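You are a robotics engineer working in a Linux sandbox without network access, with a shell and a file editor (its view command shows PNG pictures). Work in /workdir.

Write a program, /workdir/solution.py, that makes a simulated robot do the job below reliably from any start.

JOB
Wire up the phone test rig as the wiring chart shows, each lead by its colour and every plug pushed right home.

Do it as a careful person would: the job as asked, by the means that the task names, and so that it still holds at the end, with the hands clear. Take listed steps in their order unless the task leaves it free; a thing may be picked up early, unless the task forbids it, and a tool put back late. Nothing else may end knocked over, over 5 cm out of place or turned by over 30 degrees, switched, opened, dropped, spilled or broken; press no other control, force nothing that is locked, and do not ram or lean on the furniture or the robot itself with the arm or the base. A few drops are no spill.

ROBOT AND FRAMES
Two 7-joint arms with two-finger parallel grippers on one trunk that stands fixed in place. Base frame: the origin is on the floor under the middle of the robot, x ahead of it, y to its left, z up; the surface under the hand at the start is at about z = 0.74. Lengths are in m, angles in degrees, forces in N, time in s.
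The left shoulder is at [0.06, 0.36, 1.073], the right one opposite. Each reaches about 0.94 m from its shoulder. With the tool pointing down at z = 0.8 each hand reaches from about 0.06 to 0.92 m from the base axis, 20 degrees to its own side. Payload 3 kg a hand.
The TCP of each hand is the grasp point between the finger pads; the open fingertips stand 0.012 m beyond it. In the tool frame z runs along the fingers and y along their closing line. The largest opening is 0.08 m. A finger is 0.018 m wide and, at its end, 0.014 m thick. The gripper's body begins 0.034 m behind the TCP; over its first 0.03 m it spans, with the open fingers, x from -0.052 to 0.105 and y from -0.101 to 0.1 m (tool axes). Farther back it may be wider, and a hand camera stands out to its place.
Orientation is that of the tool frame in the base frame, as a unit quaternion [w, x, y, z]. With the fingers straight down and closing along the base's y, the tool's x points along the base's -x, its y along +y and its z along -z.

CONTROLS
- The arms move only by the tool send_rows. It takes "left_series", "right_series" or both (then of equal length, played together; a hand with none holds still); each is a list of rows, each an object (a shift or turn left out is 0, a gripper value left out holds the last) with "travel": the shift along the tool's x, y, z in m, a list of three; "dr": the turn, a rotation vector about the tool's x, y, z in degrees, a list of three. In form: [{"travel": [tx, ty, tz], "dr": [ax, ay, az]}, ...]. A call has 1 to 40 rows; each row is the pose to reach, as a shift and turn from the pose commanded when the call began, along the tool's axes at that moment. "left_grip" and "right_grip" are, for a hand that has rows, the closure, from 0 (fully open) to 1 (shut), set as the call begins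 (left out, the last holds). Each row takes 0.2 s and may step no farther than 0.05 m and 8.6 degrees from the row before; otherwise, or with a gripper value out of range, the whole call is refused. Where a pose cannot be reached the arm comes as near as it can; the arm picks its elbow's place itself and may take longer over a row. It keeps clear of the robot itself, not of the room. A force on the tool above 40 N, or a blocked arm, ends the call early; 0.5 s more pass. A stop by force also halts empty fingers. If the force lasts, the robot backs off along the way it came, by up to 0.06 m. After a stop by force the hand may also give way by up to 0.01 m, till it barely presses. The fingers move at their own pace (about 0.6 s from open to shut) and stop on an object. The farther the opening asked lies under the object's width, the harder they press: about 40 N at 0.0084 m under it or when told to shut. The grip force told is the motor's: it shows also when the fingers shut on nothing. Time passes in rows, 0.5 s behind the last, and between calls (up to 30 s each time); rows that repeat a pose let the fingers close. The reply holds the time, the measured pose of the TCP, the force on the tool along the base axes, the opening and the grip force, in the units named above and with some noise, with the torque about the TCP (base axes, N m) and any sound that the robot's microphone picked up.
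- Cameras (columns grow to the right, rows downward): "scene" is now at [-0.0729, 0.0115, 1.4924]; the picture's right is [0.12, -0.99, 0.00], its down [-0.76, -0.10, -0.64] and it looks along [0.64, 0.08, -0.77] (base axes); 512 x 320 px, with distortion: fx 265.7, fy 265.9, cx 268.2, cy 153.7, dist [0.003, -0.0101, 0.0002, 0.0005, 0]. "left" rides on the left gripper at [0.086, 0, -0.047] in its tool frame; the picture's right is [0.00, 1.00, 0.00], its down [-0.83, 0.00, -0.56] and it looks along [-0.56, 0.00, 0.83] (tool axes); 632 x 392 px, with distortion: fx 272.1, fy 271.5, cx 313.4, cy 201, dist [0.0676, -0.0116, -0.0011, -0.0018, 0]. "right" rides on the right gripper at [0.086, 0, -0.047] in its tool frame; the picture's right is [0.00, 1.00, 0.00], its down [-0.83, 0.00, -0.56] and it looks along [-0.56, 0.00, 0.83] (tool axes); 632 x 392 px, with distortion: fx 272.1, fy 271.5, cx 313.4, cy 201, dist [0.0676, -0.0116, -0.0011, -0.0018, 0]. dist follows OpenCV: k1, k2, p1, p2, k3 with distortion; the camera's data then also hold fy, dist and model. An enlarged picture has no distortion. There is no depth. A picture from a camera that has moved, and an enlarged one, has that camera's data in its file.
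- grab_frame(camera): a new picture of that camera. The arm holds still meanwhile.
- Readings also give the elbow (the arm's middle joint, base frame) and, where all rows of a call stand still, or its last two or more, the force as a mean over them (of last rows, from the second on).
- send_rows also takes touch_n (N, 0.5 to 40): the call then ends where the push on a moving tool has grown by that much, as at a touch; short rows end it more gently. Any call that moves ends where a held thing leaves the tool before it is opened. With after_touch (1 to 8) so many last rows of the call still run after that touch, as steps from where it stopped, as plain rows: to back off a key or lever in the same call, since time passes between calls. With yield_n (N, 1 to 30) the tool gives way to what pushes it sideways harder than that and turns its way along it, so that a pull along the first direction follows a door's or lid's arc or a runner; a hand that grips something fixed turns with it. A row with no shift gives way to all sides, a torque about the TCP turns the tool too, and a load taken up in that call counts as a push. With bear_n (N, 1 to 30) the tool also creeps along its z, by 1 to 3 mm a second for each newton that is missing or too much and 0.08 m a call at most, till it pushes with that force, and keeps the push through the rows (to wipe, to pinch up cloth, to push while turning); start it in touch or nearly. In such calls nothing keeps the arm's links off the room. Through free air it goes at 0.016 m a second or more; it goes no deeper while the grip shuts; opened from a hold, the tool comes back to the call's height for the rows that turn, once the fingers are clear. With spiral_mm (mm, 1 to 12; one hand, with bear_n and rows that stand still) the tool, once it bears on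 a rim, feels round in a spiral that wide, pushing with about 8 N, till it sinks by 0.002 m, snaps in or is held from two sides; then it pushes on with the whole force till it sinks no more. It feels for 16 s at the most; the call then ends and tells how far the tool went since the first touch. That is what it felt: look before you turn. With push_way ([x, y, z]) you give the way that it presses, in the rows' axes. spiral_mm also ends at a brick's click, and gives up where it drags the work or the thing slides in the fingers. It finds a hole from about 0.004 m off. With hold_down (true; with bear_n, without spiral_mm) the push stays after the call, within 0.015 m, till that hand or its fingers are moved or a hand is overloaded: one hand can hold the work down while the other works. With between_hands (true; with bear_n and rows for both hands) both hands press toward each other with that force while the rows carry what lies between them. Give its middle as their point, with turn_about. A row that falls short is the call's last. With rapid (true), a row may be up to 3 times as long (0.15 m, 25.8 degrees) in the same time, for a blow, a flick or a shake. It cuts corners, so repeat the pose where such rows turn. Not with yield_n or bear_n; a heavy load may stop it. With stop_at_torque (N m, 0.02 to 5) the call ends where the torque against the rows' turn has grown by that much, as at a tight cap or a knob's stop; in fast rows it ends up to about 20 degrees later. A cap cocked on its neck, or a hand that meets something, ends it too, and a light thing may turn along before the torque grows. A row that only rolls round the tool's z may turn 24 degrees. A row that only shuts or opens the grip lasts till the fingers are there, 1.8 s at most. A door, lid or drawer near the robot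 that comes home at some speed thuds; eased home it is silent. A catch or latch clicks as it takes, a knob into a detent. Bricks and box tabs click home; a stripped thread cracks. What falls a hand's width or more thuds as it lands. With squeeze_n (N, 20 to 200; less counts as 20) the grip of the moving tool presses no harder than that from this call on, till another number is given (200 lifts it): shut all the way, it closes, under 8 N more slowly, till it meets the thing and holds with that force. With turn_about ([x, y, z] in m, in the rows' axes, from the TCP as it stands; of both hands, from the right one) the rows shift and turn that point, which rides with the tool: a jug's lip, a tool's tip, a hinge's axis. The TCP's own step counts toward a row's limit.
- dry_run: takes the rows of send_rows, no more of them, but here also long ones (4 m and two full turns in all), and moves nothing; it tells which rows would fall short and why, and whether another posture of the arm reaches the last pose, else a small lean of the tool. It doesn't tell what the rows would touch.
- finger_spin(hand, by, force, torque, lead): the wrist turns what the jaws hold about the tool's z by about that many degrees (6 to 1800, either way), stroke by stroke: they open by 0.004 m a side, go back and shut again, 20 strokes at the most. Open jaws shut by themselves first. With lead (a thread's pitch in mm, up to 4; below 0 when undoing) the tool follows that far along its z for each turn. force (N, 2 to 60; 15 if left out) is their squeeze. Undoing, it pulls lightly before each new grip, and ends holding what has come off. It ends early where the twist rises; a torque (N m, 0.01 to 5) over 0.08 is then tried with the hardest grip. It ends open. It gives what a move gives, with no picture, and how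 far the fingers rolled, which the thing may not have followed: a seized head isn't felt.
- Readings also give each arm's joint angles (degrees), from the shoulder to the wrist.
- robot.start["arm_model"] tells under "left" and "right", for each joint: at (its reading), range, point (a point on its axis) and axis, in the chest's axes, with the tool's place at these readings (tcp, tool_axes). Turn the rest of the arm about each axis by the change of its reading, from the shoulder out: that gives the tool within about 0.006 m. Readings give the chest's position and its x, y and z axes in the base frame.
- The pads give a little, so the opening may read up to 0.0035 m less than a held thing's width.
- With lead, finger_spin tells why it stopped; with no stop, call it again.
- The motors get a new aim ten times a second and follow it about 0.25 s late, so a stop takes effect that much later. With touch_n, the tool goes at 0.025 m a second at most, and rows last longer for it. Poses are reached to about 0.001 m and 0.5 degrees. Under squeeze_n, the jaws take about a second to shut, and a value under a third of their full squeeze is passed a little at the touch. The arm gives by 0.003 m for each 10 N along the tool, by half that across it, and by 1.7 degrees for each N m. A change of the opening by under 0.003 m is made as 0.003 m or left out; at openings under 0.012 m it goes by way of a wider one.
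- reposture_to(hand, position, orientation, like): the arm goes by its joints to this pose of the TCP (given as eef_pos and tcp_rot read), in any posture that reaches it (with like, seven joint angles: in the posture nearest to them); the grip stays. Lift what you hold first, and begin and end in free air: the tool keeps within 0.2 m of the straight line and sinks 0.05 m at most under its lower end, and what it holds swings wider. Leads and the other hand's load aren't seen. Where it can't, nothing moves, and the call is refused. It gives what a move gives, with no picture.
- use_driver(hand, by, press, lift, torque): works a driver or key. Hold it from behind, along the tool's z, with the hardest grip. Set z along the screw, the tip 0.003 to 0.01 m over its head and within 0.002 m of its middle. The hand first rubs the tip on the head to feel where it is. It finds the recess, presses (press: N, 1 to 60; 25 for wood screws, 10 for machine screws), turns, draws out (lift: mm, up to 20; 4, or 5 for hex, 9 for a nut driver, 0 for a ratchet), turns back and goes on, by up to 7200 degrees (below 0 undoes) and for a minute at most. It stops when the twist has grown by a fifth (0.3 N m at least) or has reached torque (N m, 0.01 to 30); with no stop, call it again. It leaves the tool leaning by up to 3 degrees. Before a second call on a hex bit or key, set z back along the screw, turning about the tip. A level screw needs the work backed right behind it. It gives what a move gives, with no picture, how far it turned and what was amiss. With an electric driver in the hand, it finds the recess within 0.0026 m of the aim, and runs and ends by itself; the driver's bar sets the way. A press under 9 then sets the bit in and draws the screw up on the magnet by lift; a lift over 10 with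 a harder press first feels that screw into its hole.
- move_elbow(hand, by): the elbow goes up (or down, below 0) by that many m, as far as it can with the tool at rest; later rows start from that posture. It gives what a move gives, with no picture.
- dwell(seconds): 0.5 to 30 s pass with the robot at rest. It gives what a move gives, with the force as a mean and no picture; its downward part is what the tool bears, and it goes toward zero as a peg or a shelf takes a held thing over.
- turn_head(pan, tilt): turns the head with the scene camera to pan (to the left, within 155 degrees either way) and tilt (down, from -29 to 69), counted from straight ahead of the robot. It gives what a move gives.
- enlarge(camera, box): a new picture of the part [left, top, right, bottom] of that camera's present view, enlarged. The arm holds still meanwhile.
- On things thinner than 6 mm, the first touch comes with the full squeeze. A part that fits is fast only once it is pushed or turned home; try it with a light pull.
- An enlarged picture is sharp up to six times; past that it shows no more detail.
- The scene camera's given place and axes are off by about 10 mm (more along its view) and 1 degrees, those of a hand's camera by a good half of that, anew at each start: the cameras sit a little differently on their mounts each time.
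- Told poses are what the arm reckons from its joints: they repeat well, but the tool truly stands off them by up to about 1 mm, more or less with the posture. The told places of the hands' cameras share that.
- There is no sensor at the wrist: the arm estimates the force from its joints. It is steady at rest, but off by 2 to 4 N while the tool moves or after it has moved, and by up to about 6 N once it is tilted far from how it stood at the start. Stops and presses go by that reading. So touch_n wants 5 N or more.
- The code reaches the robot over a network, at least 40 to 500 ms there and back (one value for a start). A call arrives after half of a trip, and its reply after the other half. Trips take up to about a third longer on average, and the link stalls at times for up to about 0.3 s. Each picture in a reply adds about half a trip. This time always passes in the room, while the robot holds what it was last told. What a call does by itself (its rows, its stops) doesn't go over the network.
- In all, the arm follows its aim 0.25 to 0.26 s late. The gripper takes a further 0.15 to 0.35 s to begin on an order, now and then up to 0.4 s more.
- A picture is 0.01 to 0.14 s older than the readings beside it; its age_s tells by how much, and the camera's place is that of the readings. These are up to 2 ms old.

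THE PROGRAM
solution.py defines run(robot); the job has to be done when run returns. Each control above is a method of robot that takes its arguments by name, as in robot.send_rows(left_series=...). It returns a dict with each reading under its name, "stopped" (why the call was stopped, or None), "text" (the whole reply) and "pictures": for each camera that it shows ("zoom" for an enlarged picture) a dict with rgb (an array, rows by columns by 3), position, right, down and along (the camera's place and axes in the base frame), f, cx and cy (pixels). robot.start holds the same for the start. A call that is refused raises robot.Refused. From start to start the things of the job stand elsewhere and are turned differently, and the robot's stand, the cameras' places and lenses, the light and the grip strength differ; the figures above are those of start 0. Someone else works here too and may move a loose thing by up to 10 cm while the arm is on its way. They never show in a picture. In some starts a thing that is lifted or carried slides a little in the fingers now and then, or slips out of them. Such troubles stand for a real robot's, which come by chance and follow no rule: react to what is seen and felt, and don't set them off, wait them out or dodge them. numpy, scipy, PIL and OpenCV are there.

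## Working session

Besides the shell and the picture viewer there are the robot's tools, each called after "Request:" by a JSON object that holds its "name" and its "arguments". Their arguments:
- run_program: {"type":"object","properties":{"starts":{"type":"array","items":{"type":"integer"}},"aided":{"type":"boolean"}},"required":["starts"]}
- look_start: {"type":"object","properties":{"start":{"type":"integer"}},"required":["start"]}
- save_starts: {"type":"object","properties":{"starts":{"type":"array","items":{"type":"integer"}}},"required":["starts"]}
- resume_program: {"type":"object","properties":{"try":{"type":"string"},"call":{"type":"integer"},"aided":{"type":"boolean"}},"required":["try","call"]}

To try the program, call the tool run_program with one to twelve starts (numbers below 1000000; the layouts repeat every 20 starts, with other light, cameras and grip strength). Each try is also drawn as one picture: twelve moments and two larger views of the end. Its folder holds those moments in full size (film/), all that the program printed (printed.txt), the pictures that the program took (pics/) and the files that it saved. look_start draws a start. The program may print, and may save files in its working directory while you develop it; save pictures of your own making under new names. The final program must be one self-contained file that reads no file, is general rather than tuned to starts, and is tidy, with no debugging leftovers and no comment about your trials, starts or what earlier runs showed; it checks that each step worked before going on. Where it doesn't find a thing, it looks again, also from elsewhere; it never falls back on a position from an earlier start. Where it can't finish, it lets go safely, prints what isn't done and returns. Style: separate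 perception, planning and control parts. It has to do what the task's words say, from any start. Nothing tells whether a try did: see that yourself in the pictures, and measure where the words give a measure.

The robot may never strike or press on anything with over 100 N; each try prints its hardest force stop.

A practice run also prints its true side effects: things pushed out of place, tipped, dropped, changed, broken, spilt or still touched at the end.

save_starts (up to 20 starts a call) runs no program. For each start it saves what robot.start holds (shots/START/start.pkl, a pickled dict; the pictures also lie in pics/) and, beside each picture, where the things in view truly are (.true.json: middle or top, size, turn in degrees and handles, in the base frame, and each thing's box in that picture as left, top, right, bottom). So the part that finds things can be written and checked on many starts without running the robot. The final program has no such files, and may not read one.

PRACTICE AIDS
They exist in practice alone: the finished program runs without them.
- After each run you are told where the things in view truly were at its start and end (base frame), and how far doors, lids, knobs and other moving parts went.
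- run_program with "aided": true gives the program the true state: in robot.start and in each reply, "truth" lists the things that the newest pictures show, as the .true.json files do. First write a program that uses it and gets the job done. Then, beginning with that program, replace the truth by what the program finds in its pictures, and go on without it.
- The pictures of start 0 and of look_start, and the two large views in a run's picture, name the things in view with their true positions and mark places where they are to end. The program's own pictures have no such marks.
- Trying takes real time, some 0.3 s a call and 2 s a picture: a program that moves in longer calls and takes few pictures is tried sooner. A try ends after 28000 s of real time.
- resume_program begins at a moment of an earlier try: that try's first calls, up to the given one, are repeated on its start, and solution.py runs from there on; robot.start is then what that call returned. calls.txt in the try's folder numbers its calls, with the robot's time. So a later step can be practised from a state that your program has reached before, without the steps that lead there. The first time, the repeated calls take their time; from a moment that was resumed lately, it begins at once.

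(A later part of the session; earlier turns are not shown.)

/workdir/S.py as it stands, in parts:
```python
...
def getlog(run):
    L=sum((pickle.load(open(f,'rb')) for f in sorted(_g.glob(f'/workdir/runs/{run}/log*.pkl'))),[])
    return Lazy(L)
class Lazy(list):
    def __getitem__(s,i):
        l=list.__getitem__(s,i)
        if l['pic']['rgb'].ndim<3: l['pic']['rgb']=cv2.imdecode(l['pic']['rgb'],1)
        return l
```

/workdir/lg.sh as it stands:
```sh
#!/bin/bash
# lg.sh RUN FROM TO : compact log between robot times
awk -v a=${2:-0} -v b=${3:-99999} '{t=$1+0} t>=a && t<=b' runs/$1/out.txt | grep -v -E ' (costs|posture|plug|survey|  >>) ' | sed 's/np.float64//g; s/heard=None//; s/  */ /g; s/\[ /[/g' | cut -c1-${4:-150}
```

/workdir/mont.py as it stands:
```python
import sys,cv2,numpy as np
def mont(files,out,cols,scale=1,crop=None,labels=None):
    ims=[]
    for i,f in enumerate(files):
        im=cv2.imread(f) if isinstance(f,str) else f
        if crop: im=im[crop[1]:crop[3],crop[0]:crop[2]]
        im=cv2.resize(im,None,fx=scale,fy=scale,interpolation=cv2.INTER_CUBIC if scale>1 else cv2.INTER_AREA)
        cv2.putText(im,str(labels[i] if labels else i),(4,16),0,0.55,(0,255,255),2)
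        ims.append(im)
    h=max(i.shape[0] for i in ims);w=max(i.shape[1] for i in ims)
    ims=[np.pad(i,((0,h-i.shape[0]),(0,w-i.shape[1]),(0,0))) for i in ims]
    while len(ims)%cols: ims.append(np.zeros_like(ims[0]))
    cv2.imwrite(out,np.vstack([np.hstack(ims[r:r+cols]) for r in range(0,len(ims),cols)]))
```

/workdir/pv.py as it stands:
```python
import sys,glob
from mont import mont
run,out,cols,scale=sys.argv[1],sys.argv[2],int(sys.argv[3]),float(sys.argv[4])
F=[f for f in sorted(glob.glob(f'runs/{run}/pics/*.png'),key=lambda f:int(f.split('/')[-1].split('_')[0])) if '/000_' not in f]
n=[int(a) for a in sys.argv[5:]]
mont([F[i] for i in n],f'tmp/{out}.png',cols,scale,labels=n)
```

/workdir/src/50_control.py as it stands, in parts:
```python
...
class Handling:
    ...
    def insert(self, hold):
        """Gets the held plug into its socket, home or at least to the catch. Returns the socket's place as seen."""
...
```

View /workdir/tmp/a.png

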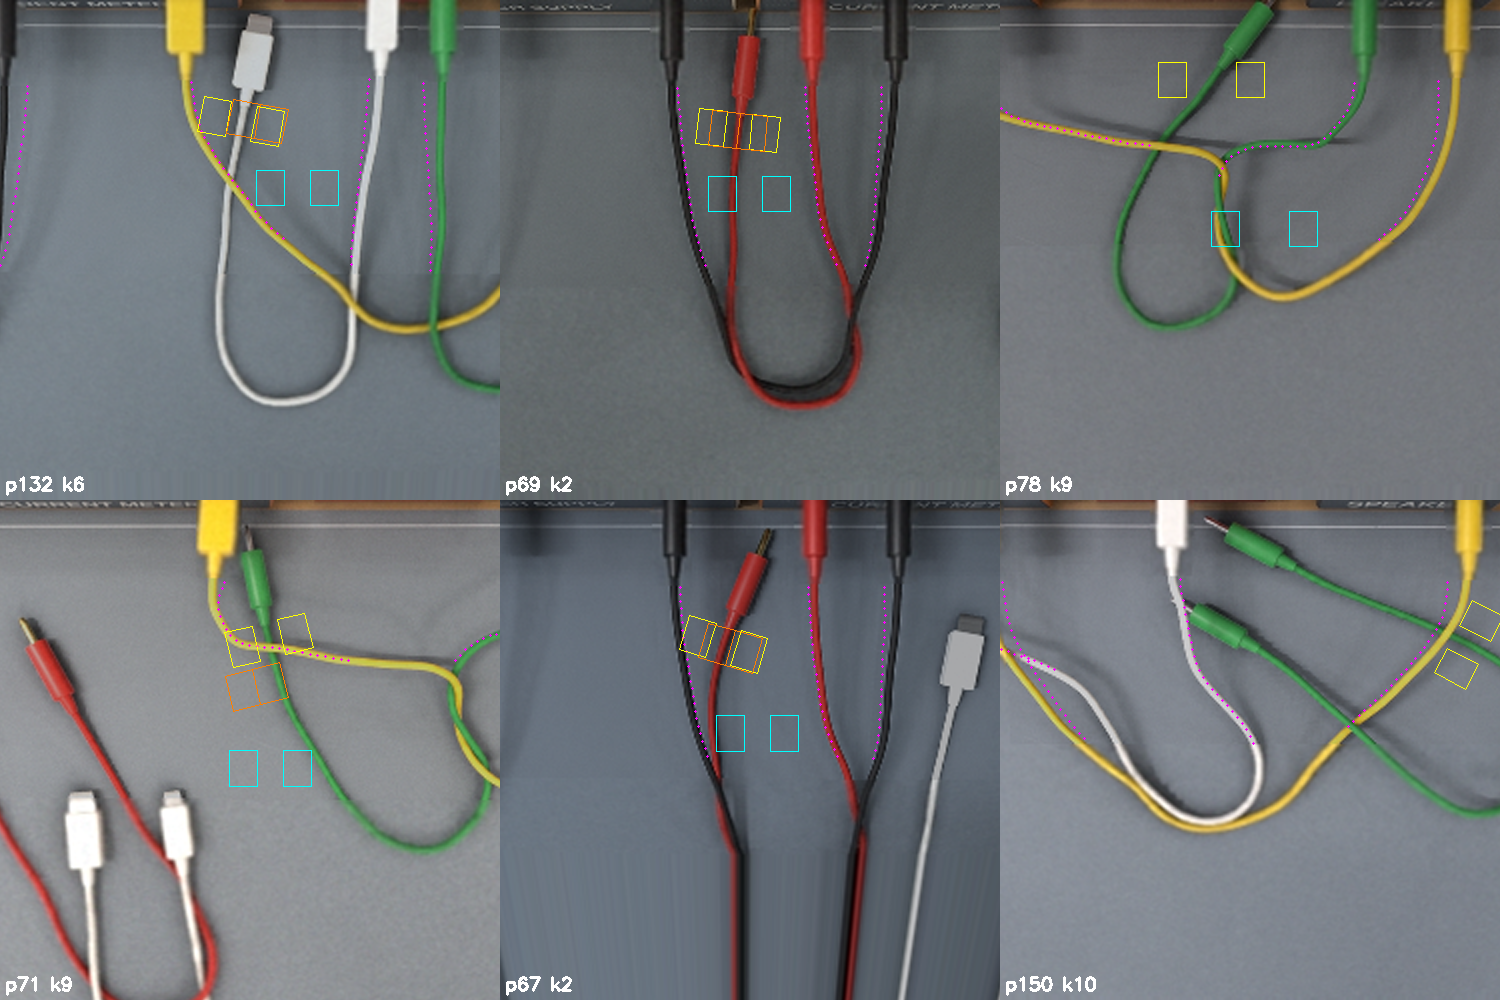

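Request:
{"name": "run_program", "arguments": {"starts": [20,22,28,29,34,35,36,39,58,50,53,44]}}

```text
start 20: the program ran to its end; ended at 709 s after 449 calls; force stops 0; side effects: none; picture: runs/020_start20/film.png
truly, at the start (base frame, m): blue lead middle [0.577, 0.336, 0.742]; blue phone plug middle [0.681, 0.297, 0.744], turned -125.0 degrees; blue usb plug middle [0.649, 0.251, 0.744], turned -125.0 degrees; red lead middle [0.539, 0.069, 0.742]; red banana plug middle [0.653, 0.059, 0.745], turned -110.0 degrees; red banana plug middle [0.634, 0.006, 0.745], turned -108.0 degrees; black lead middle [0.521, 0.089, 0.745]; black banana plug middle [0.6, 0.174, 0.745], turned -54.0 degrees; black banana plug middle [0.628, 0.127, 0.746], turned -54.0 degrees; white lead middle [0.538, -0.062, 0.742]; white usb plug middle [0.648, -0.044, 0.744], turned -96.0 degrees; white phone plug middle [0.642, -0.1, 0.744], turned -96.0 degrees; yellow lead middle [0.405, -0.211, 0.742]; yellow usb plug middle [0.517, -0.206, 0.744], turned -102.0 degrees; yellow power plug middle [0.506, -0.261, 0.745], turned -102.0 degrees; green lead middle [0.522, -0.215, 0.743]
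truly, at the end (base frame, m): blue lead middle [0.585, 0.218, 0.76]; blue phone plug middle [0.691, 0.261, 0.777], turned -90.0 degrees; blue usb plug middle [0.691, 0.18, 0.776], turned -90.0 degrees; red lead middle [0.585, 0.076, 0.758]; red banana plug middle [0.693, 0.128, 0.776], turned -90.0 degrees; red banana plug middle [0.693, 0.022, 0.776], turned -90.0 degrees; black lead middle [0.584, 0.034, 0.76]; black banana plug middle [0.693, 0.086, 0.776], turned -90.0 degrees; black banana plug middle [0.693, -0.016, 0.776], turned -90.0 degrees; white lead middle [0.588, -0.123, 0.759]; white usb plug middle [0.691, -0.058, 0.776], turned -90.0 degrees; white phone plug middle [0.69, -0.187, 0.777], turned -91.0 degrees; yellow lead middle [0.599, -0.211, 0.761]; yellow usb plug middle [0.691, -0.099, 0.776], turned -88.0 degrees; yellow power plug middle [0.692, -0.321, 0.776], turned -90.0 degrees; green lead middle [0.587, -0.236, 0.757]
All twelve plugs are home.

start 22: the program ran to its end; ended at 1018 s after 605 calls; force stops 0; side effects: none; picture: runs/020_start22/film.png
truly, at the start (base frame, m): blue lead middle [0.362, 0.335, 0.742]; blue phone plug middle [0.468, 0.371, 0.744], turned -86.0 degrees; blue usb plug middle [0.472, 0.315, 0.744], turned -86.0 degrees; red lead middle [0.377, 0.201, 0.744]; red banana plug middle [0.487, 0.174, 0.745], turned -117.0 degrees; red banana plug middle [0.462, 0.125, 0.745], turned -118.0 degrees; black lead middle [0.463, 0.247, 0.743]; black banana plug middle [0.573, 0.284, 0.745], turned -86.0 degrees; black banana plug middle [0.576, 0.229, 0.745], turned -87.0 degrees; white lead middle [0.429, 0.098, 0.742]; white usb plug middle [0.539, 0.078, 0.744], turned -115.0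 degrees; white phone plug middle [0.514, 0.027, 0.744], turned -115.0 degrees; yellow lead middle [0.461, -0.288, 0.742]; yellow usb plug middle [0.545, -0.214, 0.744], turned -63.0 degrees; yellow power plug middle [0.571, -0.263, 0.745], turned -63.0 degrees; green lead middle [0.414, -0.092, 0.742]
truly, at the end (base frame, m): blue lead middle [0.485, 0.322, 0.759]; blue phone plug middle [0.591, 0.361, 0.776], turned -90.0 degrees; blue usb plug middle [0.591, 0.28, 0.776], turned -90.0 degrees; red lead middle [0.486, 0.163, 0.759]; red banana plug middle [0.593, 0.228, 0.776], turned -90.0 degrees; red banana plug middle [0.593, 0.122, 0.776], turned -90.0 degrees; black lead middle [0.485, 0.147, 0.76]; black banana plug middle [0.593, 0.186, 0.776], turned -90.0 degrees; black banana plug middle [0.593, 0.084, 0.776], turned -90.0 degrees; white lead middle [0.488, -0.029, 0.759]; white usb plug middle [0.591, 0.042, 0.776], turned -90.0 degrees; white phone plug middle [0.59, -0.087, 0.776], turned -92.0 degrees; yellow lead middle [0.498, -0.108, 0.762]; yellow usb plug middle [0.591, 0.002, 0.776], turned -89.0 degrees; yellow power plug middle [0.592, -0.221, 0.776], turned -90.0 degrees; green lead middle [0.491, -0.119, 0.759]
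Going on from a new look: the green plug sits badly in the fingers.
Going on from a new look: the green plug sits badly in the fingers.
Going on from a new look: the yellow plug sits badly in the fingers.
Going on from a new look: the green plug sits badly in the fingers.
All twelve plugs are home.

start 28: the program ran to its end; ended at 872 s after 507 calls; force stops 0; side effects: none; picture: runs/020_start28/film.png
truly, at the start (base frame, m): blue lead middle [0.481, 0.343, 0.742]; blue phone plug middle [0.589, 0.319, 0.744], turned -117.0 degrees; blue usb plug middle [0.564, 0.269, 0.744], turned -117.0 degrees; red lead middle [0.45, 0.023, 0.742]; red banana plug middle [0.563, 0.042, 0.745], turned -95.0 degrees; red banana plug middle [0.559, -0.014, 0.745], turned -95.0 degrees; black lead middle [0.406, 0.125, 0.742]; black banana plug middle [0.515, 0.16, 0.745], turned -86.0 degrees; black banana plug middle [0.519, 0.104, 0.745], turned -86.0 degrees; white lead middle [0.374, -0.086, 0.742]; white usb plug middle [0.467, -0.025, 0.744], turned -72.0 degrees; white phone plug middle [0.484, -0.079, 0.744], turned -72.0 degrees; yellow lead middle [0.446, -0.308, 0.742]; yellow usb plug middle [0.558, -0.31, 0.744], turned -105.0 degrees; yellow power plug middle [0.544, -0.364, 0.745], turned -105.0 degrees; green lead middle [0.322, -0.214, 0.742]
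truly, at the end (base frame, m): blue lead middle [0.485, 0.219, 0.759]; blue phone plug middle [0.591, 0.261, 0.776], turned -90.0 degrees; blue usb plug middle [0.591, 0.18, 0.776], turned -90.0 degrees; red lead middle [0.487, 0.06, 0.759]; red banana plug middle [0.593, 0.128, 0.776], turned -90.0 degrees; red banana plug middle [0.593, 0.022, 0.776], turned -90.0 degrees; black lead middle [0.485, 0.042, 0.76]; black banana plug middle [0.593, 0.086, 0.776], turned -90.0 degrees; black banana plug middle [0.593, -0.016, 0.776], turned -90.0 degrees; white lead middle [0.488, -0.123, 0.759]; white usb plug middle [0.591, -0.058, 0.776], turned -90.0 degrees; white phone plug middle [0.591, -0.187, 0.776], turned -91.0 degrees; yellow lead middle [0.499, -0.21, 0.761]; yellow usb plug middle [0.591, -0.098, 0.776], turned -89.0 degrees; yellow power plug middle [0.592, -0.321, 0.776], turned -90.0 degrees; green lead middle [0.493, -0.217, 0.762]
Going on from a new look: the right hand was stopped.
All twelve plugs are home.

start 29: the program ran to its end; ended at 1019 s after 515 calls; force stops 1, the hardest at 40 N; side effects: none; picture: runs/020_start29/film.png
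truly, at the start (base frame, m): blue lead middle [0.421, 0.249, 0.742]; blue phone plug middle [0.525, 0.288, 0.744], turned -84.0 degrees; blue usb plug middle [0.531, 0.232, 0.744], turned -84.0 degrees; red lead middle [0.46, 0.078, 0.742]; red banana plug middle [0.575, 0.086, 0.745], turned -100.0 degrees; red banana plug middle [0.564, 0.031, 0.745], turned -100.0 degrees; black lead middle [0.379, 0.14, 0.742]; black banana plug middle [0.482, 0.19, 0.745], turned -78.0 degrees; black banana plug middle [0.494, 0.135, 0.745], turned -79.0 degrees; white lead middle [0.359, -0.129, 0.742]; white usb plug middle [0.442, -0.055, 0.744], turned -63.0 degrees; white phone plug middle [0.468, -0.105, 0.744], turned -63.0 degrees; yellow lead middle [0.357, -0.319, 0.743]; yellow usb plug middle [0.448, -0.255, 0.745], turned -69.0 degrees; yellow power plug middle [0.469, -0.306, 0.745], turned -69.0 degrees; green lead middle [0.469, -0.249, 0.742]
truly, at the end (base frame, m): blue lead middle [0.485, 0.218, 0.76]; blue phone plug middle [0.591, 0.261, 0.776], turned -90.0 degrees; blue usb plug middle [0.591, 0.18, 0.776], turned -90.0 degrees; red lead middle [0.485, 0.079, 0.758]; red banana plug middle [0.593, 0.128, 0.776], turned -90.0 degrees; red banana plug middle [0.593, 0.022, 0.776], turned -90.0 degrees; black lead middle [0.484, 0.033, 0.759]; black banana plug middle [0.593, 0.086, 0.776], turned -90.0 degrees; black banana plug middle [0.593, -0.016, 0.776], turned -90.0 degrees; white lead middle [0.488, -0.123, 0.759]; white usb plug middle [0.591, -0.058, 0.776], turned -90.0 degrees; white phone plug middle [0.591, -0.187, 0.776], turned -90.0 degrees; yellow lead middle [0.501, -0.207, 0.759]; yellow usb plug middle [0.591, -0.098, 0.776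], turned -90.0 degrees; yellow power plug middle [0.592, -0.321, 0.776], turned -90.0 degrees; green lead middle [0.484, -0.25, 0.758]
Going on from a new look: the green plug sits badly in the fingers.
Going on from a new look: the yellow plug sits badly in the fingers.
All twelve plugs are home.

start 34: the program ran to its end; ended at 657 s after 417 calls; force stops 0; side effects: none; picture: runs/020_start34/film.png
truly, at the start (base frame, m): blue lead middle [0.373, 0.175, 0.742]; blue phone plug middle [0.48, 0.203, 0.744], turned -89.0 degrees; blue usb plug middle [0.481, 0.147, 0.744], turned -89.0 degrees; red lead middle [0.421, -0.085, 0.742]; red banana plug middle [0.526, -0.038, 0.745], turned -80.0 degrees; red banana plug middle [0.535, -0.093, 0.745], turned -80.0 degrees; black lead middle [0.409, 0.053, 0.742]; black banana plug middle [0.516, 0.096, 0.745], turned -82.0 degrees; black banana plug middle [0.523, 0.041, 0.745], turned -82.0 degrees; white lead middle [0.419, -0.164, 0.742]; white usb plug middle [0.529, -0.145, 0.744], turned -94.0 degrees; white phone plug middle [0.524, -0.2, 0.744], turned -94.0 degrees; yellow lead middle [0.339, -0.43, 0.743]; yellow usb plug middle [0.428, -0.363, 0.745], turned -68.0 degrees; yellow power plug middle [0.451, -0.414, 0.745], turned -68.0 degrees; green lead middle [0.447, -0.339, 0.742]
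truly, at the end (base frame, m): blue lead middle [0.485, 0.118, 0.76]; blue phone plug middle [0.591, 0.161, 0.776], turned -90.0 degrees; blue usb plug middle [0.591, 0.08, 0.776], turned -90.0 degrees; red lead middle [0.485, -0.025, 0.758]; red banana plug middle [0.593, 0.028, 0.776], turned -90.0 degrees; red banana plug middle [0.593, -0.078, 0.776], turned -90.0 degrees; black lead middle [0.484, -0.067, 0.76]; black banana plug middle [0.593, -0.014, 0.776], turned -90.0 degrees; black banana plug middle [0.593, -0.116, 0.776], turned -90.0 degrees; white lead middle [0.489, -0.237, 0.759]; white usb plug middle [0.591, -0.158, 0.776], turned -90.0 degrees; white phone plug middle [0.59, -0.287, 0.776], turned -91.0 degrees; yellow lead middle [0.498, -0.309, 0.764]; yellow usb plug middle [0.591, -0.199, 0.776], turned -88.0 degrees; yellow power plug middle [0.592, -0.421, 0.776], turned -91.0 degrees; green lead middle [0.487, -0.33, 0.758]
All twelve plugs are home.

start 35: the program ran to its end; ended at 669 s after 450 calls; force stops 0; side effects: none; picture: runs/020_start35/film.png
truly, at the start (base frame, m): blue lead middle [0.575, 0.213, 0.743]; blue phone plug middle [0.656, 0.29, 0.744], turned -60.0 degrees; blue usb plug middle [0.682, 0.241, 0.744], turned -64.0 degrees; red lead middle [0.541, 0.072, 0.742]; red banana plug middle [0.656, 0.066, 0.745], turned -107.0 degrees; red banana plug middle [0.639, 0.012, 0.745], turned -107.0 degrees; black lead middle [0.536, 0.156, 0.743]; black banana plug middle [0.648, 0.164, 0.746], turned -98.0 degrees; black banana plug middle [0.643, 0.111, 0.745], turned -100.0 degrees; white lead middle [0.494, -0.087, 0.742]; white usb plug middle [0.605, -0.084, 0.744], turned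 -103.0 degrees; white phone plug middle [0.592, -0.138, 0.744], turned -103.0 degrees; yellow lead middle [0.452, -0.304, 0.742]; yellow usb plug middle [0.553, -0.256, 0.744], turned -79.0 degrees; yellow power plug middle [0.564, -0.311, 0.745], turned -79.0 degrees; green lead middle [0.572, -0.184, 0.742]
truly, at the end (base frame, m): blue lead middle [0.606, 0.194, 0.767]; blue phone plug middle [0.691, 0.261, 0.776], turned -90.0 degrees; blue usb plug middle [0.691, 0.18, 0.777], turned -91.0 degrees; red lead middle [0.585, 0.072, 0.756]; red banana plug middle [0.693, 0.128, 0.776], turned -90.0 degrees; red banana plug middle [0.693, 0.022, 0.776], turned -90.0 degrees; black lead middle [0.601, 0.078, 0.761]; black banana plug middle [0.693, 0.086, 0.776], turned -90.0 degrees; black banana plug middle [0.693, -0.016, 0.776], turned -91.0 degrees; white lead middle [0.588, -0.122, 0.759]; white usb plug middle [0.691, -0.058, 0.776], turned -90.0 degrees; white phone plug middle [0.691, -0.187, 0.776], turned -90.0 degrees; yellow lead middle [0.598, -0.21, 0.763]; yellow usb plug middle [0.691, -0.098, 0.776], turned -90.0 degrees; yellow power plug middle [0.692, -0.321, 0.776], turned -90.0 degrees; green lead middle [0.585, -0.24, 0.757]
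All twelve plugs are home.

start 36: the program ran to its end; ended at 760 s after 427 calls; force stops 0; side effects: none; picture: runs/020_start36/film.png
truly, at the start (base frame, m): blue lead middle [0.41, 0.297, 0.742]; blue phone plug middle [0.516, 0.33, 0.744], turned -87.0 degrees; blue usb plug middle [0.519, 0.274, 0.744], turned -87.0 degrees; red lead middle [0.387, 0.068, 0.742]; red banana plug middle [0.499, 0.09, 0.745], turned -94.0 degrees; red banana plug middle [0.496, 0.034, 0.745], turned -94.0 degrees; black lead middle [0.375, 0.143, 0.742]; black banana plug middle [0.483, 0.182, 0.745], turned -84.0 degrees; black banana plug middle [0.489, 0.127, 0.745], turned -84.0 degrees; white lead middle [0.339, -0.082, 0.742]; white usb plug middle [0.441, -0.037, 0.744], turned -81.0 degrees; white phone plug middle [0.449, -0.092, 0.744], turned -81.0 degrees; yellow lead middle [0.412, -0.368, 0.742]; yellow usb plug middle [0.508, -0.311, 0.744], turned -74.0 degrees; yellow power plug middle [0.524, -0.365, 0.745], turned -74.0 degrees; green lead middle [0.438, -0.253, 0.742]
truly, at the end (base frame, m): blue lead middle [0.485, 0.219, 0.76]; blue phone plug middle [0.591, 0.261, 0.776], turned -90.0 degrees; blue usb plug middle [0.591, 0.18, 0.776], turned -90.0 degrees; red lead middle [0.485, 0.079, 0.758]; red banana plug middle [0.593, 0.128, 0.776], turned -90.0 degrees; red banana plug middle [0.593, 0.022, 0.776], turned -90.0 degrees; black lead middle [0.484, 0.032, 0.759]; black banana plug middle [0.593, 0.086, 0.776], turned -90.0 degrees; black banana plug middle [0.593, -0.016, 0.776], turned -90.0 degrees; white lead middle [0.488, -0.118, 0.759]; white usb plug middle [0.591, -0.058, 0.776], turned -90.0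 degrees; white phone plug middle [0.591, -0.187, 0.776], turned -90.0 degrees; yellow lead middle [0.499, -0.209, 0.762]; yellow usb plug middle [0.591, -0.098, 0.777], turned -90.0 degrees; yellow power plug middle [0.592, -0.321, 0.776], turned -90.0 degrees; green lead middle [0.494, -0.22, 0.763]
All twelve plugs are home.

start 39: the program ran to its end; ended at 664 s after 451 calls; force stops 0; side effects: none; picture: runs/020_start39/film.png
truly, at the start (base frame, m): blue lead middle [0.54, 0.411, 0.742]; blue phone plug middle [0.644, 0.449, 0.744], turned -84.0 degrees; blue usb plug middle [0.65, 0.394, 0.744], turned -84.0 degrees; red lead middle [0.536, 0.103, 0.742]; red banana plug middle [0.638, 0.154, 0.745], turned -78.0 degrees; red banana plug middle [0.65, 0.099, 0.745], turned -78.0 degrees; black lead middle [0.47, 0.227, 0.742]; black banana plug middle [0.581, 0.253, 0.745], turned -91.0 degrees; black banana plug middle [0.581, 0.197, 0.745], turned -91.0 degrees; white lead middle [0.542, 0.023, 0.742]; white usb plug middle [0.653, 0.034, 0.744], turned -99.0 degrees; white phone plug middle [0.643, -0.022, 0.744], turned -99.0 degrees; yellow lead middle [0.414, -0.139, 0.742]; yellow usb plug middle [0.521, -0.105, 0.744], turned -87.0 degrees; yellow power plug middle [0.524, -0.161, 0.746], turned -87.0 degrees; green lead middle [0.562, -0.159, 0.742]
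truly, at the end (base frame, m): blue lead middle [0.585, 0.319, 0.76]; blue phone plug middle [0.691, 0.361, 0.776], turned -90.0 degrees; blue usb plug middle [0.691, 0.28, 0.776], turned -90.0 degrees; red lead middle [0.585, 0.175, 0.758]; red banana plug middle [0.693, 0.228, 0.776], turned -90.0 degrees; red banana plug middle [0.693, 0.122, 0.776], turned -90.0 degrees; black lead middle [0.584, 0.134, 0.759]; black banana plug middle [0.693, 0.186, 0.776], turned -90.0 degrees; black banana plug middle [0.693, 0.084, 0.776], turned -90.0 degrees; white lead middle [0.588, -0.018, 0.759]; white usb plug middle [0.691, 0.042, 0.776], turned -90.0 degrees; white phone plug middle [0.691, -0.087, 0.776], turned -91.0 degrees; yellow lead middle [0.599, -0.108, 0.761]; yellow usb plug middle [0.691, 0.002, 0.776], turned -90.0 degrees; yellow power plug middle [0.692, -0.221, 0.776], turned -91.0 degrees; green lead middle [0.594, -0.121, 0.763]
All twelve plugs are home.

start 58: the program ran to its end; ended at 759 s after 443 calls; force stops 0; side effects: none; picture: runs/020_start58/film.png
truly, at the start (base frame, m): blue lead middle [0.414, 0.232, 0.742]; blue phone plug middle [0.524, 0.244, 0.744], turned -98.0 degrees; blue usb plug middle [0.517, 0.189, 0.744], turned -98.0 degrees; red lead middle [0.496, 0.037, 0.743]; red banana plug middle [0.606, -0.002, 0.745], turned -120.0 degrees; red banana plug middle [0.571, -0.048, 0.745], turned -123.0 degrees; black lead middle [0.448, 0.086, 0.743]; black banana plug middle [0.559, 0.116, 0.745], turned -88.0 degrees; black banana plug middle [0.56, 0.064, 0.746], turned -89.0 degrees; white lead middle [0.517, -0.187, 0.742]; white usb plug middle [0.628, -0.179, 0.744], turned -100.0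 degrees; white phone plug middle [0.618, -0.234, 0.744], turned -100.0 degrees; yellow lead middle [0.448, -0.344, 0.742]; yellow usb plug middle [0.554, -0.308, 0.744], turned -86.0 degrees; yellow power plug middle [0.559, -0.363, 0.745], turned -86.0 degrees; green lead middle [0.385, -0.179, 0.743]
truly, at the end (base frame, m): blue lead middle [0.535, 0.173, 0.759]; blue phone plug middle [0.641, 0.211, 0.776], turned -91.0 degrees; blue usb plug middle [0.641, 0.13, 0.776], turned -90.0 degrees; red lead middle [0.537, 0.009, 0.759]; red banana plug middle [0.643, 0.078, 0.776], turned -90.0 degrees; red banana plug middle [0.643, -0.028, 0.776], turned -90.0 degrees; black lead middle [0.535, -0.008, 0.76]; black banana plug middle [0.643, 0.036, 0.776], turned -90.0 degrees; black banana plug middle [0.643, -0.066, 0.776], turned -90.0 degrees; white lead middle [0.542, -0.192, 0.758]; white usb plug middle [0.641, -0.108, 0.776], turned -90.0 degrees; white phone plug middle [0.641, -0.237, 0.776], turned -90.0 degrees; yellow lead middle [0.552, -0.246, 0.761]; yellow usb plug middle [0.641, -0.148, 0.775], turned -91.0 degrees; yellow power plug middle [0.642, -0.371, 0.776], turned -91.0 degrees; green lead middle [0.534, -0.295, 0.759]
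All twelve plugs are home.

start 50: the program ran to its end; ended at 1024 s after 629 calls; force stops 0; side effects: none; picture: runs/020_start50/film.png
truly, at the start (base frame, m): blue lead middle [0.376, 0.188, 0.742]; blue phone plug middle [0.486, 0.204, 0.744], turned -96.0 degrees; blue usb plug middle [0.48, 0.149, 0.744], turned -96.0 degrees; red lead middle [0.415, -0.139, 0.743]; red banana plug middle [0.498, -0.061, 0.745], turned -66.0 degrees; red banana plug middle [0.526, -0.11, 0.745], turned -61.0 degrees; black lead middle [0.411, 0.079, 0.742]; black banana plug middle [0.525, 0.091, 0.745], turned -98.0 degrees; black banana plug middle [0.517, 0.036, 0.745], turned -98.0 degrees; white lead middle [0.334, -0.164, 0.743]; white usb plug middle [0.439, -0.129, 0.745], turned -86.0 degrees; white phone plug middle [0.442, -0.175, 0.745], turned -82.0 degrees; yellow lead middle [0.438, -0.399, 0.743]; yellow usb plug middle [0.545, -0.402, 0.744], turned -105.0 degrees; yellow power plug middle [0.54, -0.458, 0.745], turned -108.0 degrees; green lead middle [0.398, -0.334, 0.743]
truly, at the end (base frame, m): blue lead middle [0.485, 0.119, 0.76]; blue phone plug middle [0.591, 0.161, 0.776], turned -90.0 degrees; blue usb plug middle [0.591, 0.08, 0.776], turned -90.0 degrees; red lead middle [0.513, -0.076, 0.759]; red banana plug middle [0.593, 0.028, 0.776], turned -90.0 degrees; red banana plug middle [0.593, -0.078, 0.776], turned -90.0 degrees; black lead middle [0.484, -0.061, 0.759]; black banana plug middle [0.593, -0.014, 0.776], turned -90.0 degrees; black banana plug middle [0.593, -0.116, 0.776], turned -90.0 degrees; white lead middle [0.51, -0.175, 0.764]; white usb plug middle [0.591, -0.158, 0.776], turned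 -90.0 degrees; white phone plug middle [0.59, -0.287, 0.776], turned -92.0 degrees; yellow lead middle [0.506, -0.328, 0.764]; yellow usb plug middle [0.591, -0.199, 0.776], turned -88.0 degrees; yellow power plug middle [0.592, -0.421, 0.776], turned -90.0 degrees; green lead middle [0.507, -0.349, 0.765]
Going on from a new look: the green plug sits badly in the fingers.
Going on from a new look: the fingers didn't close on the white lead alone.
All twelve plugs are home.

start 53: the program ran to its end; ended at 820 s after 511 calls; force stops 0; side effects: none; picture: runs/020_start53/film.png
truly, at the start (base frame, m): blue lead middle [0.506, 0.363, 0.742]; blue phone plug middle [0.61, 0.402, 0.744], turned -84.0 degrees; blue usb plug middle [0.616, 0.346, 0.744], turned -84.0 degrees; red lead middle [0.464, 0.105, 0.744]; red banana plug middle [0.576, 0.109, 0.745], turned -99.0 degrees; red banana plug middle [0.567, 0.054, 0.745], turned -99.0 degrees; black lead middle [0.471, 0.182, 0.742]; black banana plug middle [0.572, 0.237, 0.745], turned -76.0 degrees; black banana plug middle [0.586, 0.182, 0.745], turned -76.0 degrees; white lead middle [0.388, 0.085, 0.742]; white usb plug middle [0.499, 0.075, 0.744], turned -110.0 degrees; white phone plug middle [0.48, 0.023, 0.744], turned -110.0 degrees; yellow lead middle [0.433, -0.28, 0.742]; yellow usb plug middle [0.531, -0.227, 0.744], turned -76.0 degrees; yellow power plug middle [0.545, -0.281, 0.745], turned -76.0 degrees; green lead middle [0.393, -0.107, 0.742]
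truly, at the end (base frame, m): blue lead middle [0.535, 0.268, 0.759]; blue phone plug middle [0.641, 0.311, 0.776], turned -90.0 degrees; blue usb plug middle [0.641, 0.23, 0.776], turned -90.0 degrees; red lead middle [0.554, 0.082, 0.762]; red banana plug middle [0.643, 0.178, 0.776], turned -90.0 degrees; red banana plug middle [0.643, 0.072, 0.776], turned -90.0 degrees; black lead middle [0.534, 0.086, 0.759]; black banana plug middle [0.643, 0.136, 0.776], turned -90.0 degrees; black banana plug middle [0.643, 0.034, 0.776], turned -90.0 degrees; white lead middle [0.542, -0.052, 0.759]; white usb plug middle [0.641, -0.008, 0.776], turned -90.0 degrees; white phone plug middle [0.641, -0.137, 0.776], turned -90.0 degrees; yellow lead middle [0.549, -0.16, 0.761]; yellow usb plug middle [0.641, -0.048, 0.777], turned -89.0 degrees; yellow power plug middle [0.642, -0.271, 0.776], turned -91.0 degrees; green lead middle [0.535, -0.192, 0.758]
Going on from a new look: the black plug didn't find the meter IN- socket.
All twelve plugs are home.

start 44: the program ran to its end; ended at 907 s after 654 calls; force stops 0; side effects: none; picture: runs/020_start44/film.png
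truly, at the start (base frame, m): blue lead middle [0.492, 0.331, 0.742]; blue phone plug middle [0.599, 0.36, 0.744], turned -89.0 degrees; blue usb plug middle [0.6, 0.304, 0.744], turned -89.0 degrees; red lead middle [0.407, 0.077, 0.742]; red banana plug middle [0.519, 0.101, 0.745], turned -92.0 degrees; red banana plug middle [0.517, 0.045, 0.745], turned -92.0 degrees; black lead middle [0.434, 0.232, 0.742]; black banana plug middle [0.549, 0.233, 0.745], turned -104.0 degrees; black banana plug middle [0.536, 0.179, 0.745], turned -104.0 degrees; white lead middle [0.539, 0.036, 0.742]; white usb plug middle [0.614, 0.105, 0.744], turned -119.0 degrees; white phone plug middle [0.587, 0.056, 0.744], turned -119.0 degrees; yellow lead middle [0.389, -0.221, 0.742]; yellow usb plug middle [0.477, -0.153, 0.744], turned -67.0 degrees; yellow power plug middle [0.5, -0.204, 0.745], turned -67.0 degrees; green lead middle [0.518, -0.226, 0.743]
truly, at the end (base frame, m): blue lead middle [0.535, 0.268, 0.759]; blue phone plug middle [0.641, 0.311, 0.776], turned -90.0 degrees; blue usb plug middle [0.641, 0.23, 0.776], turned -90.0 degrees; red lead middle [0.535, 0.124, 0.758]; red banana plug middle [0.643, 0.178, 0.776], turned -90.0 degrees; red banana plug middle [0.643, 0.072, 0.776], turned -90.0 degrees; black lead middle [0.675, 0.071, 0.816]; black banana plug middle [0.606, 0.127, 0.748], turned -118.0 degrees; black banana plug middle [0.643, 0.034, 0.777], turned -90.0 degrees; white lead middle [0.559, -0.115, 0.759]; white usb plug middle [0.641, -0.008, 0.776], turned -90.0 degrees; white phone plug middle [0.64, -0.138, 0.773], turned -86.0 degrees; yellow lead middle [0.549, -0.159, 0.759]; yellow usb plug middle [0.641, -0.048, 0.776],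 turned -90.0 degrees; yellow power plug middle [0.642, -0.271, 0.776], turned -90.0 degrees; green lead middle [0.536, -0.195, 0.757]
Going on from a new look: the black lead can't be reached.
Going on from a new look: the black lead can't be reached.
Going on from a new look: the black lead can't be reached.
Going on from a new look: the black lead can't be reached.
Going on from a new look: the black lead can't be reached.
Going on from a new look: the black lead can't be reached.
Going on from a new look: the black lead can't be reached.
Going on from a new look: the black lead can't be reached.
Going on from a new look: the black lead can't be reached.
Going on from a new look: the black lead can't be reached.
Going on from a new look: the black lead can't be reached.
Going on from a new look: the black lead can't be reached.
Going on from a new look: the black lead can't be reached.
Going on from a new look: the black lead can't be reached.
Going on from a new look: the black lead can't be reached.
Going on from a new look: the black lead can't be reached.
Going on from a new look: the black lead can't be reached.
Going on from a new look: the black lead can't be reached.
Going on from a new look: the black lead can't be reached.
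Going on from a new look: the black lead can't be reached.
Going on from a new look: the black lead can't be reached.
Going on from a new look: the black lead can't be reached.
Going on from a new look: the black lead can't be reached.
Going on from a new look: the black lead can't be reached.
Going on from a new look: the black lead can't be reached.
Going on from a new look: the black lead can't be reached.
Going on from a new look: the black lead can't be reached.
Going on from a new look: the black lead can't be reached.
Going on from a new look: the black lead can't be reached.
Going on from a new look: the black lead can't be reached.
Not plugged in: supply OUT-.
```

```bash
cd /workdir && python3 p2.py 18 $(ls runs | grep ^020); grep -B1 "sits badly" runs/020_*/out.txt | grep " hold " | sed 's/runs.020_//; s/.out.txt//; s/  */ /g' | cut -c1-130; grep -B3 "its limit" runs/020_start29/out.txt | cut -c1-170
```

```text
start20  4 5 2 3 1 S0(p67,r69,c74) 0 8 7 6~0 S10(p111,r45,c30) 10 11 9 | 708s
start22  0 10!bad[46] 7 S10(p67,r17,c0) 10!bad[79] S11(p88,r46,c50) 11!bad[99] 11 8 6 4 5 3 1 2 10!bad[183] S10(p189,r17,c12) S10(p196,r45,c30)
start28  S1(p27,r17,c0) 2 10 7~0 9 S11(p82,r17,c30)!stop[83] S11~0(p89,r102,c123)^ 11~0 8 6 4 5~4 3 1 S0(p151,r85,c90) 0 | 872s
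start29  5 2 3 1 0 4 S7(p79,r77,c77)LIMIT 10!bad[90] 10 11!bad[112] S11(p121,r17,c14) 11(c56,p131) 7 S9(p148,r47,c34) 9 8 6 | 1019s
start34  4 5 2 3 1 0 11 8 7 10~0 9~0 6 | 657s
start35  4 5 2 3 S1~0(p61,r119,c139) 1 0 6 11 9 8 7 10 | 669s
start36  5 2 3 1 0 4 6 10 11 9 8 7~0 | 760s
start39  1 S0(p37,r53,c42) 0 4 5 2 3 6 S11(p97,r60,c46) 10 9 8 11(c70,p129) 7 | 664s
start44  S11(p34,r84,c70) S11(p43,r52,c46) 8 6 11(c70,p71) 7 S10(p86,r71,c86) 10 9~20 5 4 1 0 2 3!NOSTEP[151] 3!NOSTEP[155] 3!NOSTEP[159] 3!NOSTEP[163]
start50  7 S10(p44,r63,c56) S10(p52,r95,c98) S9(p59,r15,c45) 9 10!bad[79] S8(p87,r43,c69) S6(p95,r15,c60)!grip[96] 6(c55,p104) 8~8 S4(p129,r21,c28) S4(p139,r21,c28) 4 5 2 3 1 0
start53  10 11 9 7~16 8 6 4 5!miss[100] 5 3 S1(p126,r47,c50) 1 S0(p139,r77,c66) 0 2 | 820s
start58  0 4 5 2 3 1 11 7 S10(p98,r77,c62) 10 8 9 S6~8(p126,r47,c42) 6 | 759s
start22-162s c93 p46 hold shift=[-1.7 0.1 1. ] q=0.7185 up=1.013 pitch=3.5 edge=0.1063
start22-294s c166 p79 hold shift=[-1.7 0.2 1.2] q=0.7882 up=1.149 pitch=3.75 edge=0.106
start22-373s c207 p99 hold shift=[-2. 0.2 0.7] q=0.7524 up=0.6956 pitch=3.5 edge=0.124
start22-823s c484 p183 hold shift=[-1.6 0.1 1. ] q=0.8087 up=0.9644 pitch=3.5 edge=0.08947
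start29-514s c260 p90 hold shift=[-0.715 -0.02 -0.6458] q=0.7615 up=-0.6736 pitch=3.25 edge=0.9068
start29-634s c320 p112 hold shift=[ 1.3 -0.1 -0.2] q=0.6372 up=-0.1296 pitch=6.75 edge=0.985
start50-318s c182 p79 hold shift=[-7.6 -0.1 0.4] q=0.7736 up=0.2105 pitch=0.5 edge=0.8846
442s c234 p79 close d=[-0.3016 -0.1724  0.    ] yaw=-0.5723 q=0.8696 was=0.9022
442s c234 p79 posture room=10 same=False
442s c234 p79 STEP k=7 shift=[ 0.4151 -0.1063  0.7537] grasp=((20.426), (0.0), (0.077), (0.004), (0.013), (77.316)) entry=None draw=0.008 bl=set() at=[ 0.461  -0.2493  0.
458s c238 p79   >> stopped=stopped in row 3 (right hand): the force on the tool passed its limit at 40 N (the readings are from after the stop); the commanded pose is now
```

View /workdir/runs/020_start44/film.png

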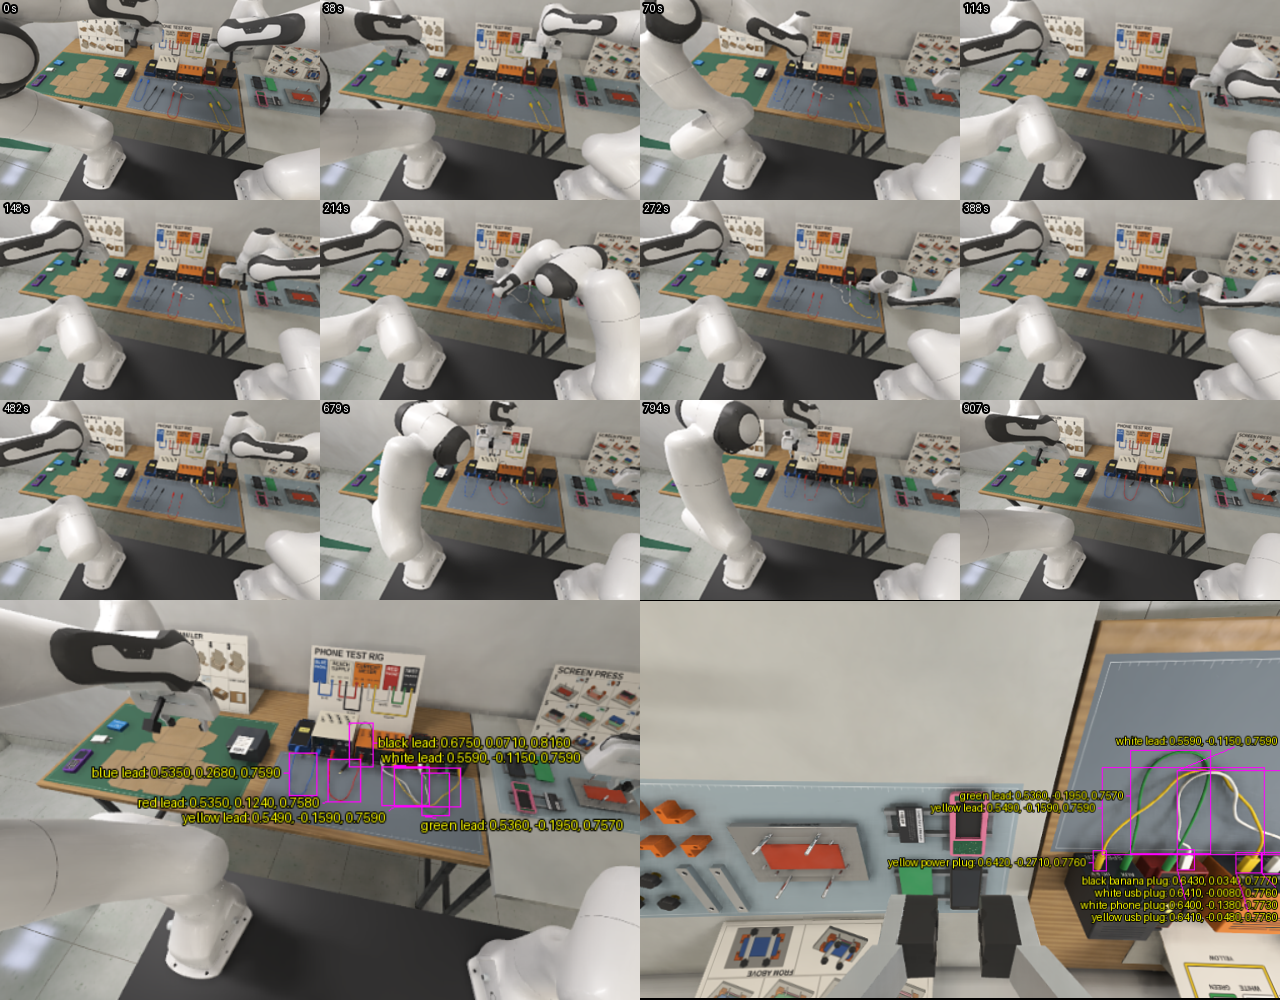

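```bash
cd /workdir && ./lg.sh 020_start44 480 700 190 | grep -v -E " (probe|push|close|seat|hover|socket) " | head -24; python3 - <<'E'
import sys; sys.path.insert(0,'/workdir')
from S import *
L=getlog('020_start44')
print([(i,int(list.__getitem__(L,i)['t'])) for i in range(100,156) if list.__getitem__(L,i)['tag']=='table_view'])
E
```

```text
493s c305 p111 STEP k=5 shift=None grasp=((-13.283), (16.0), (0.018), (0.011), (0.02), (4.8)) entry=None draw=0.008 bl=set() at=[0.5462 0.1745 0.7454]
503s c310 p112 gripped gap=0.0096 force=[-1.2 -0.3 0.4] err=[-0.1955 0.086 -0.2469]
515s c313 p113 hold shift=[1.7 0.5 -1.9] q=0.6629 up=-1.595 pitch=0.75 edge=0.5226
545s c338 p121 STEP k=4 shift=None grasp=((-3.092), (16.0), (0.018), (0.011), (0.02), (4.8)) entry=None draw=0.008 bl=set() at=[0.5224 0.0396 0.7454]
553s c342 p122 gripped gap=0.0093 force=[-1. -0.4 -0.1] err=[0.1241 -0.1862 1.0531]
563s c345 p123 hold shift=[-0.035 0.1333 -0.7208] q=0.5472 up=-0.7276 pitch=-0.25 edge=0.9073
591s c369 p130 STEP k=1 shift=None grasp=((1.348), (24.0), (0.021), (0.016), (0.025), (7.2)) entry=None draw=0.008 bl=set() at=[0.6129 0.3027 0.7445]
600s c373 p131 gripped gap=0.0149 force=[-2.2 -0.1 -0.6] err=[0.0857 0.5019 -0.0923]
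608s c376 p132 hold shift=[3.3 0.3 -1.7] q=0.8161 up=-1.427 pitch=0.25 edge=0.9909
633s c396 p138 STEP k=0 shift=None grasp=((29.218), (28.0), (0.024), (0.013), (0.025), (16.4)) entry=None draw=0.008 bl=set() at=[0.6133 0.3618 0.744 ]
644s c401 p139 gripped gap=0.0115 force=[-1.9 -0.5 -0.6] err=[-0.2329 -0.2437 0.1857]
650s c404 p140 hold shift=[4.7 0.5 -1.1] q=0.6639 up=-0.8599 pitch=0.25 edge=0.9984
674s c422 p145 STEP k=2 shift=None grasp=((23.298), (24.0), (0.021), (0.011), (0.02), (7.2)) entry=None draw=0.008 bl=set() at=[0.575 0.1362 0.7454]
687s c427 p146 gripped gap=0.0096 force=[-1. -0.9 0. ] err=[0.5473 0.037 0.3077]
695s c430 p147 hold shift=[1.01 0.4383 -0.4917] q=0.8029 up=-0.3885 pitch=-0.25 edge=0.9471
[(102, 483), (103, 489), (111, 493), (114, 539), (121, 544), (124, 587), (130, 591), (133, 629), (138, 633), (141, 671), (145, 673), (148, 717), (151, 720), (152, 724), (155, 726)]
```

```bash
cd /workdir && python3 pv.py 020_start44 b 3 0.7 103 114 124 133 141 148; ./lg.sh 020_start44 503 545 150 | cut -c1-110 | tail -12
```

```text
515s c313 p113 socket score=0.6147 shift=[0. 0.6 -1.5]
519s c316 p113 probe at=[-12. -0.1 0.5] push=-0.2 
520s c317 p113 probe at=[-10.1 -0.2 0.6] push=5.2 
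522s c318 p113 probe at=[-7.7 -0.2 0.4] push=4.5 
523s c319 p113 probe at=[-5.9 -0.1 0.7] push=10 
524s c320 p113 push at=[-5. -0.3 0.6] push=14.1 f=[-14.1 1.1 2.9] 
525s c321 p113 push at=[-4. -0.3 0.7] push=20.6 f=[-20.6 2.1 3.9] 
526s c322 p113 push at=[-0.4684 -0.1736 0.5125] push=15.1 f=[-15.1 1.3 2.7] heard=snap
527s c323 p113 push at=[0.3 -0.1736 0.6125] push=20 f=[-20. 2.9 2.5] 
528s c324 p113 push at=[0.4 -0.1736 0.5125] push=24 f=[-24. 1.4 2.8] 
545s c338 p121 close d=[-1.7 0.4 0. ] yaw=0.3138 q=0.645 was=0.8523
545s c338 p121 STEP k=4 shift=None grasp=((-3.092), (16.0), (0.018), (0.011), (0.02), (4.8)) entry=None draw=0
```

View /workdir/tmp/b.png

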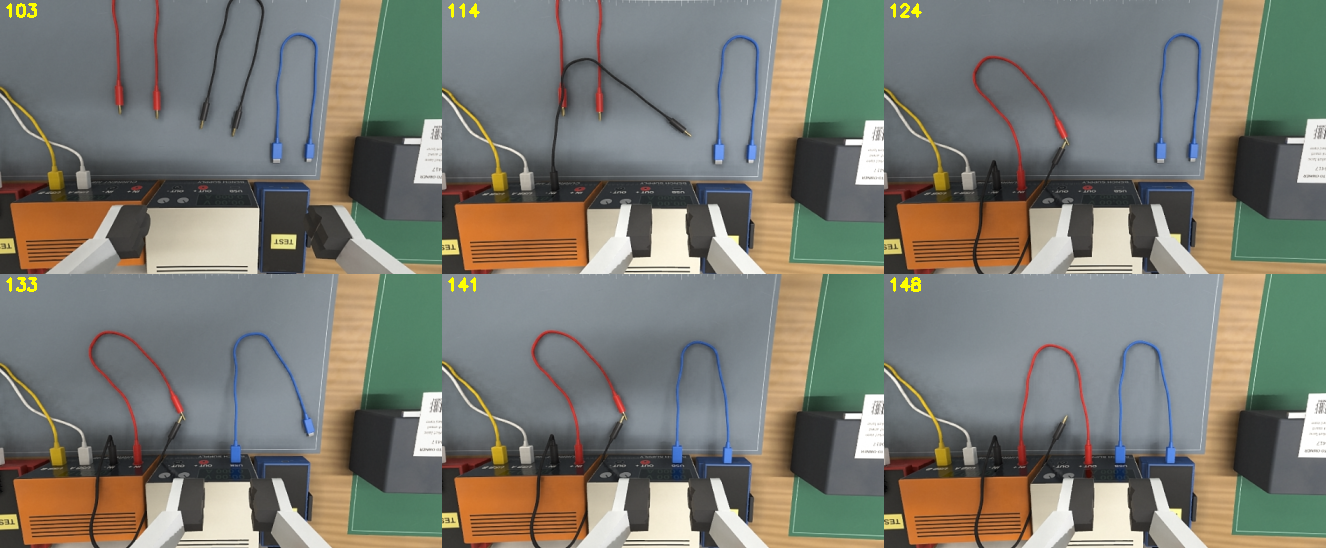

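```bash
cd /workdir && python3 t25.py 020_start44:121,4:151,3; python3 pv.py 020_start44 b 3 0.7 120 122 123; grep -E " p(149|150|151) " runs/020_start44/out.txt | grep -E "plug|close|STEP" | cut -c1-170
```

```text
121 4 q0.64 (array([-3.092, 16.   ,  0.018,  0.011,  0.02 ,  4.8  ]), None, set(), None) 0.4
151 3 q0.90 None 0.1
718s c446 p149 plug colour=black q={'banana': 0.88} at=[0.5962 0.1319] yaw=152.1 coarse=0.6697
720s c449 p151 close d=[-2.1 -0.4  0. ] yaw=2.169 q=0.8991 was=0.8792
720s c449 p151 STEP k=3 shift=None grasp=None entry=None draw=None bl=None at=[0.5941 0.1316 0.7454]
```

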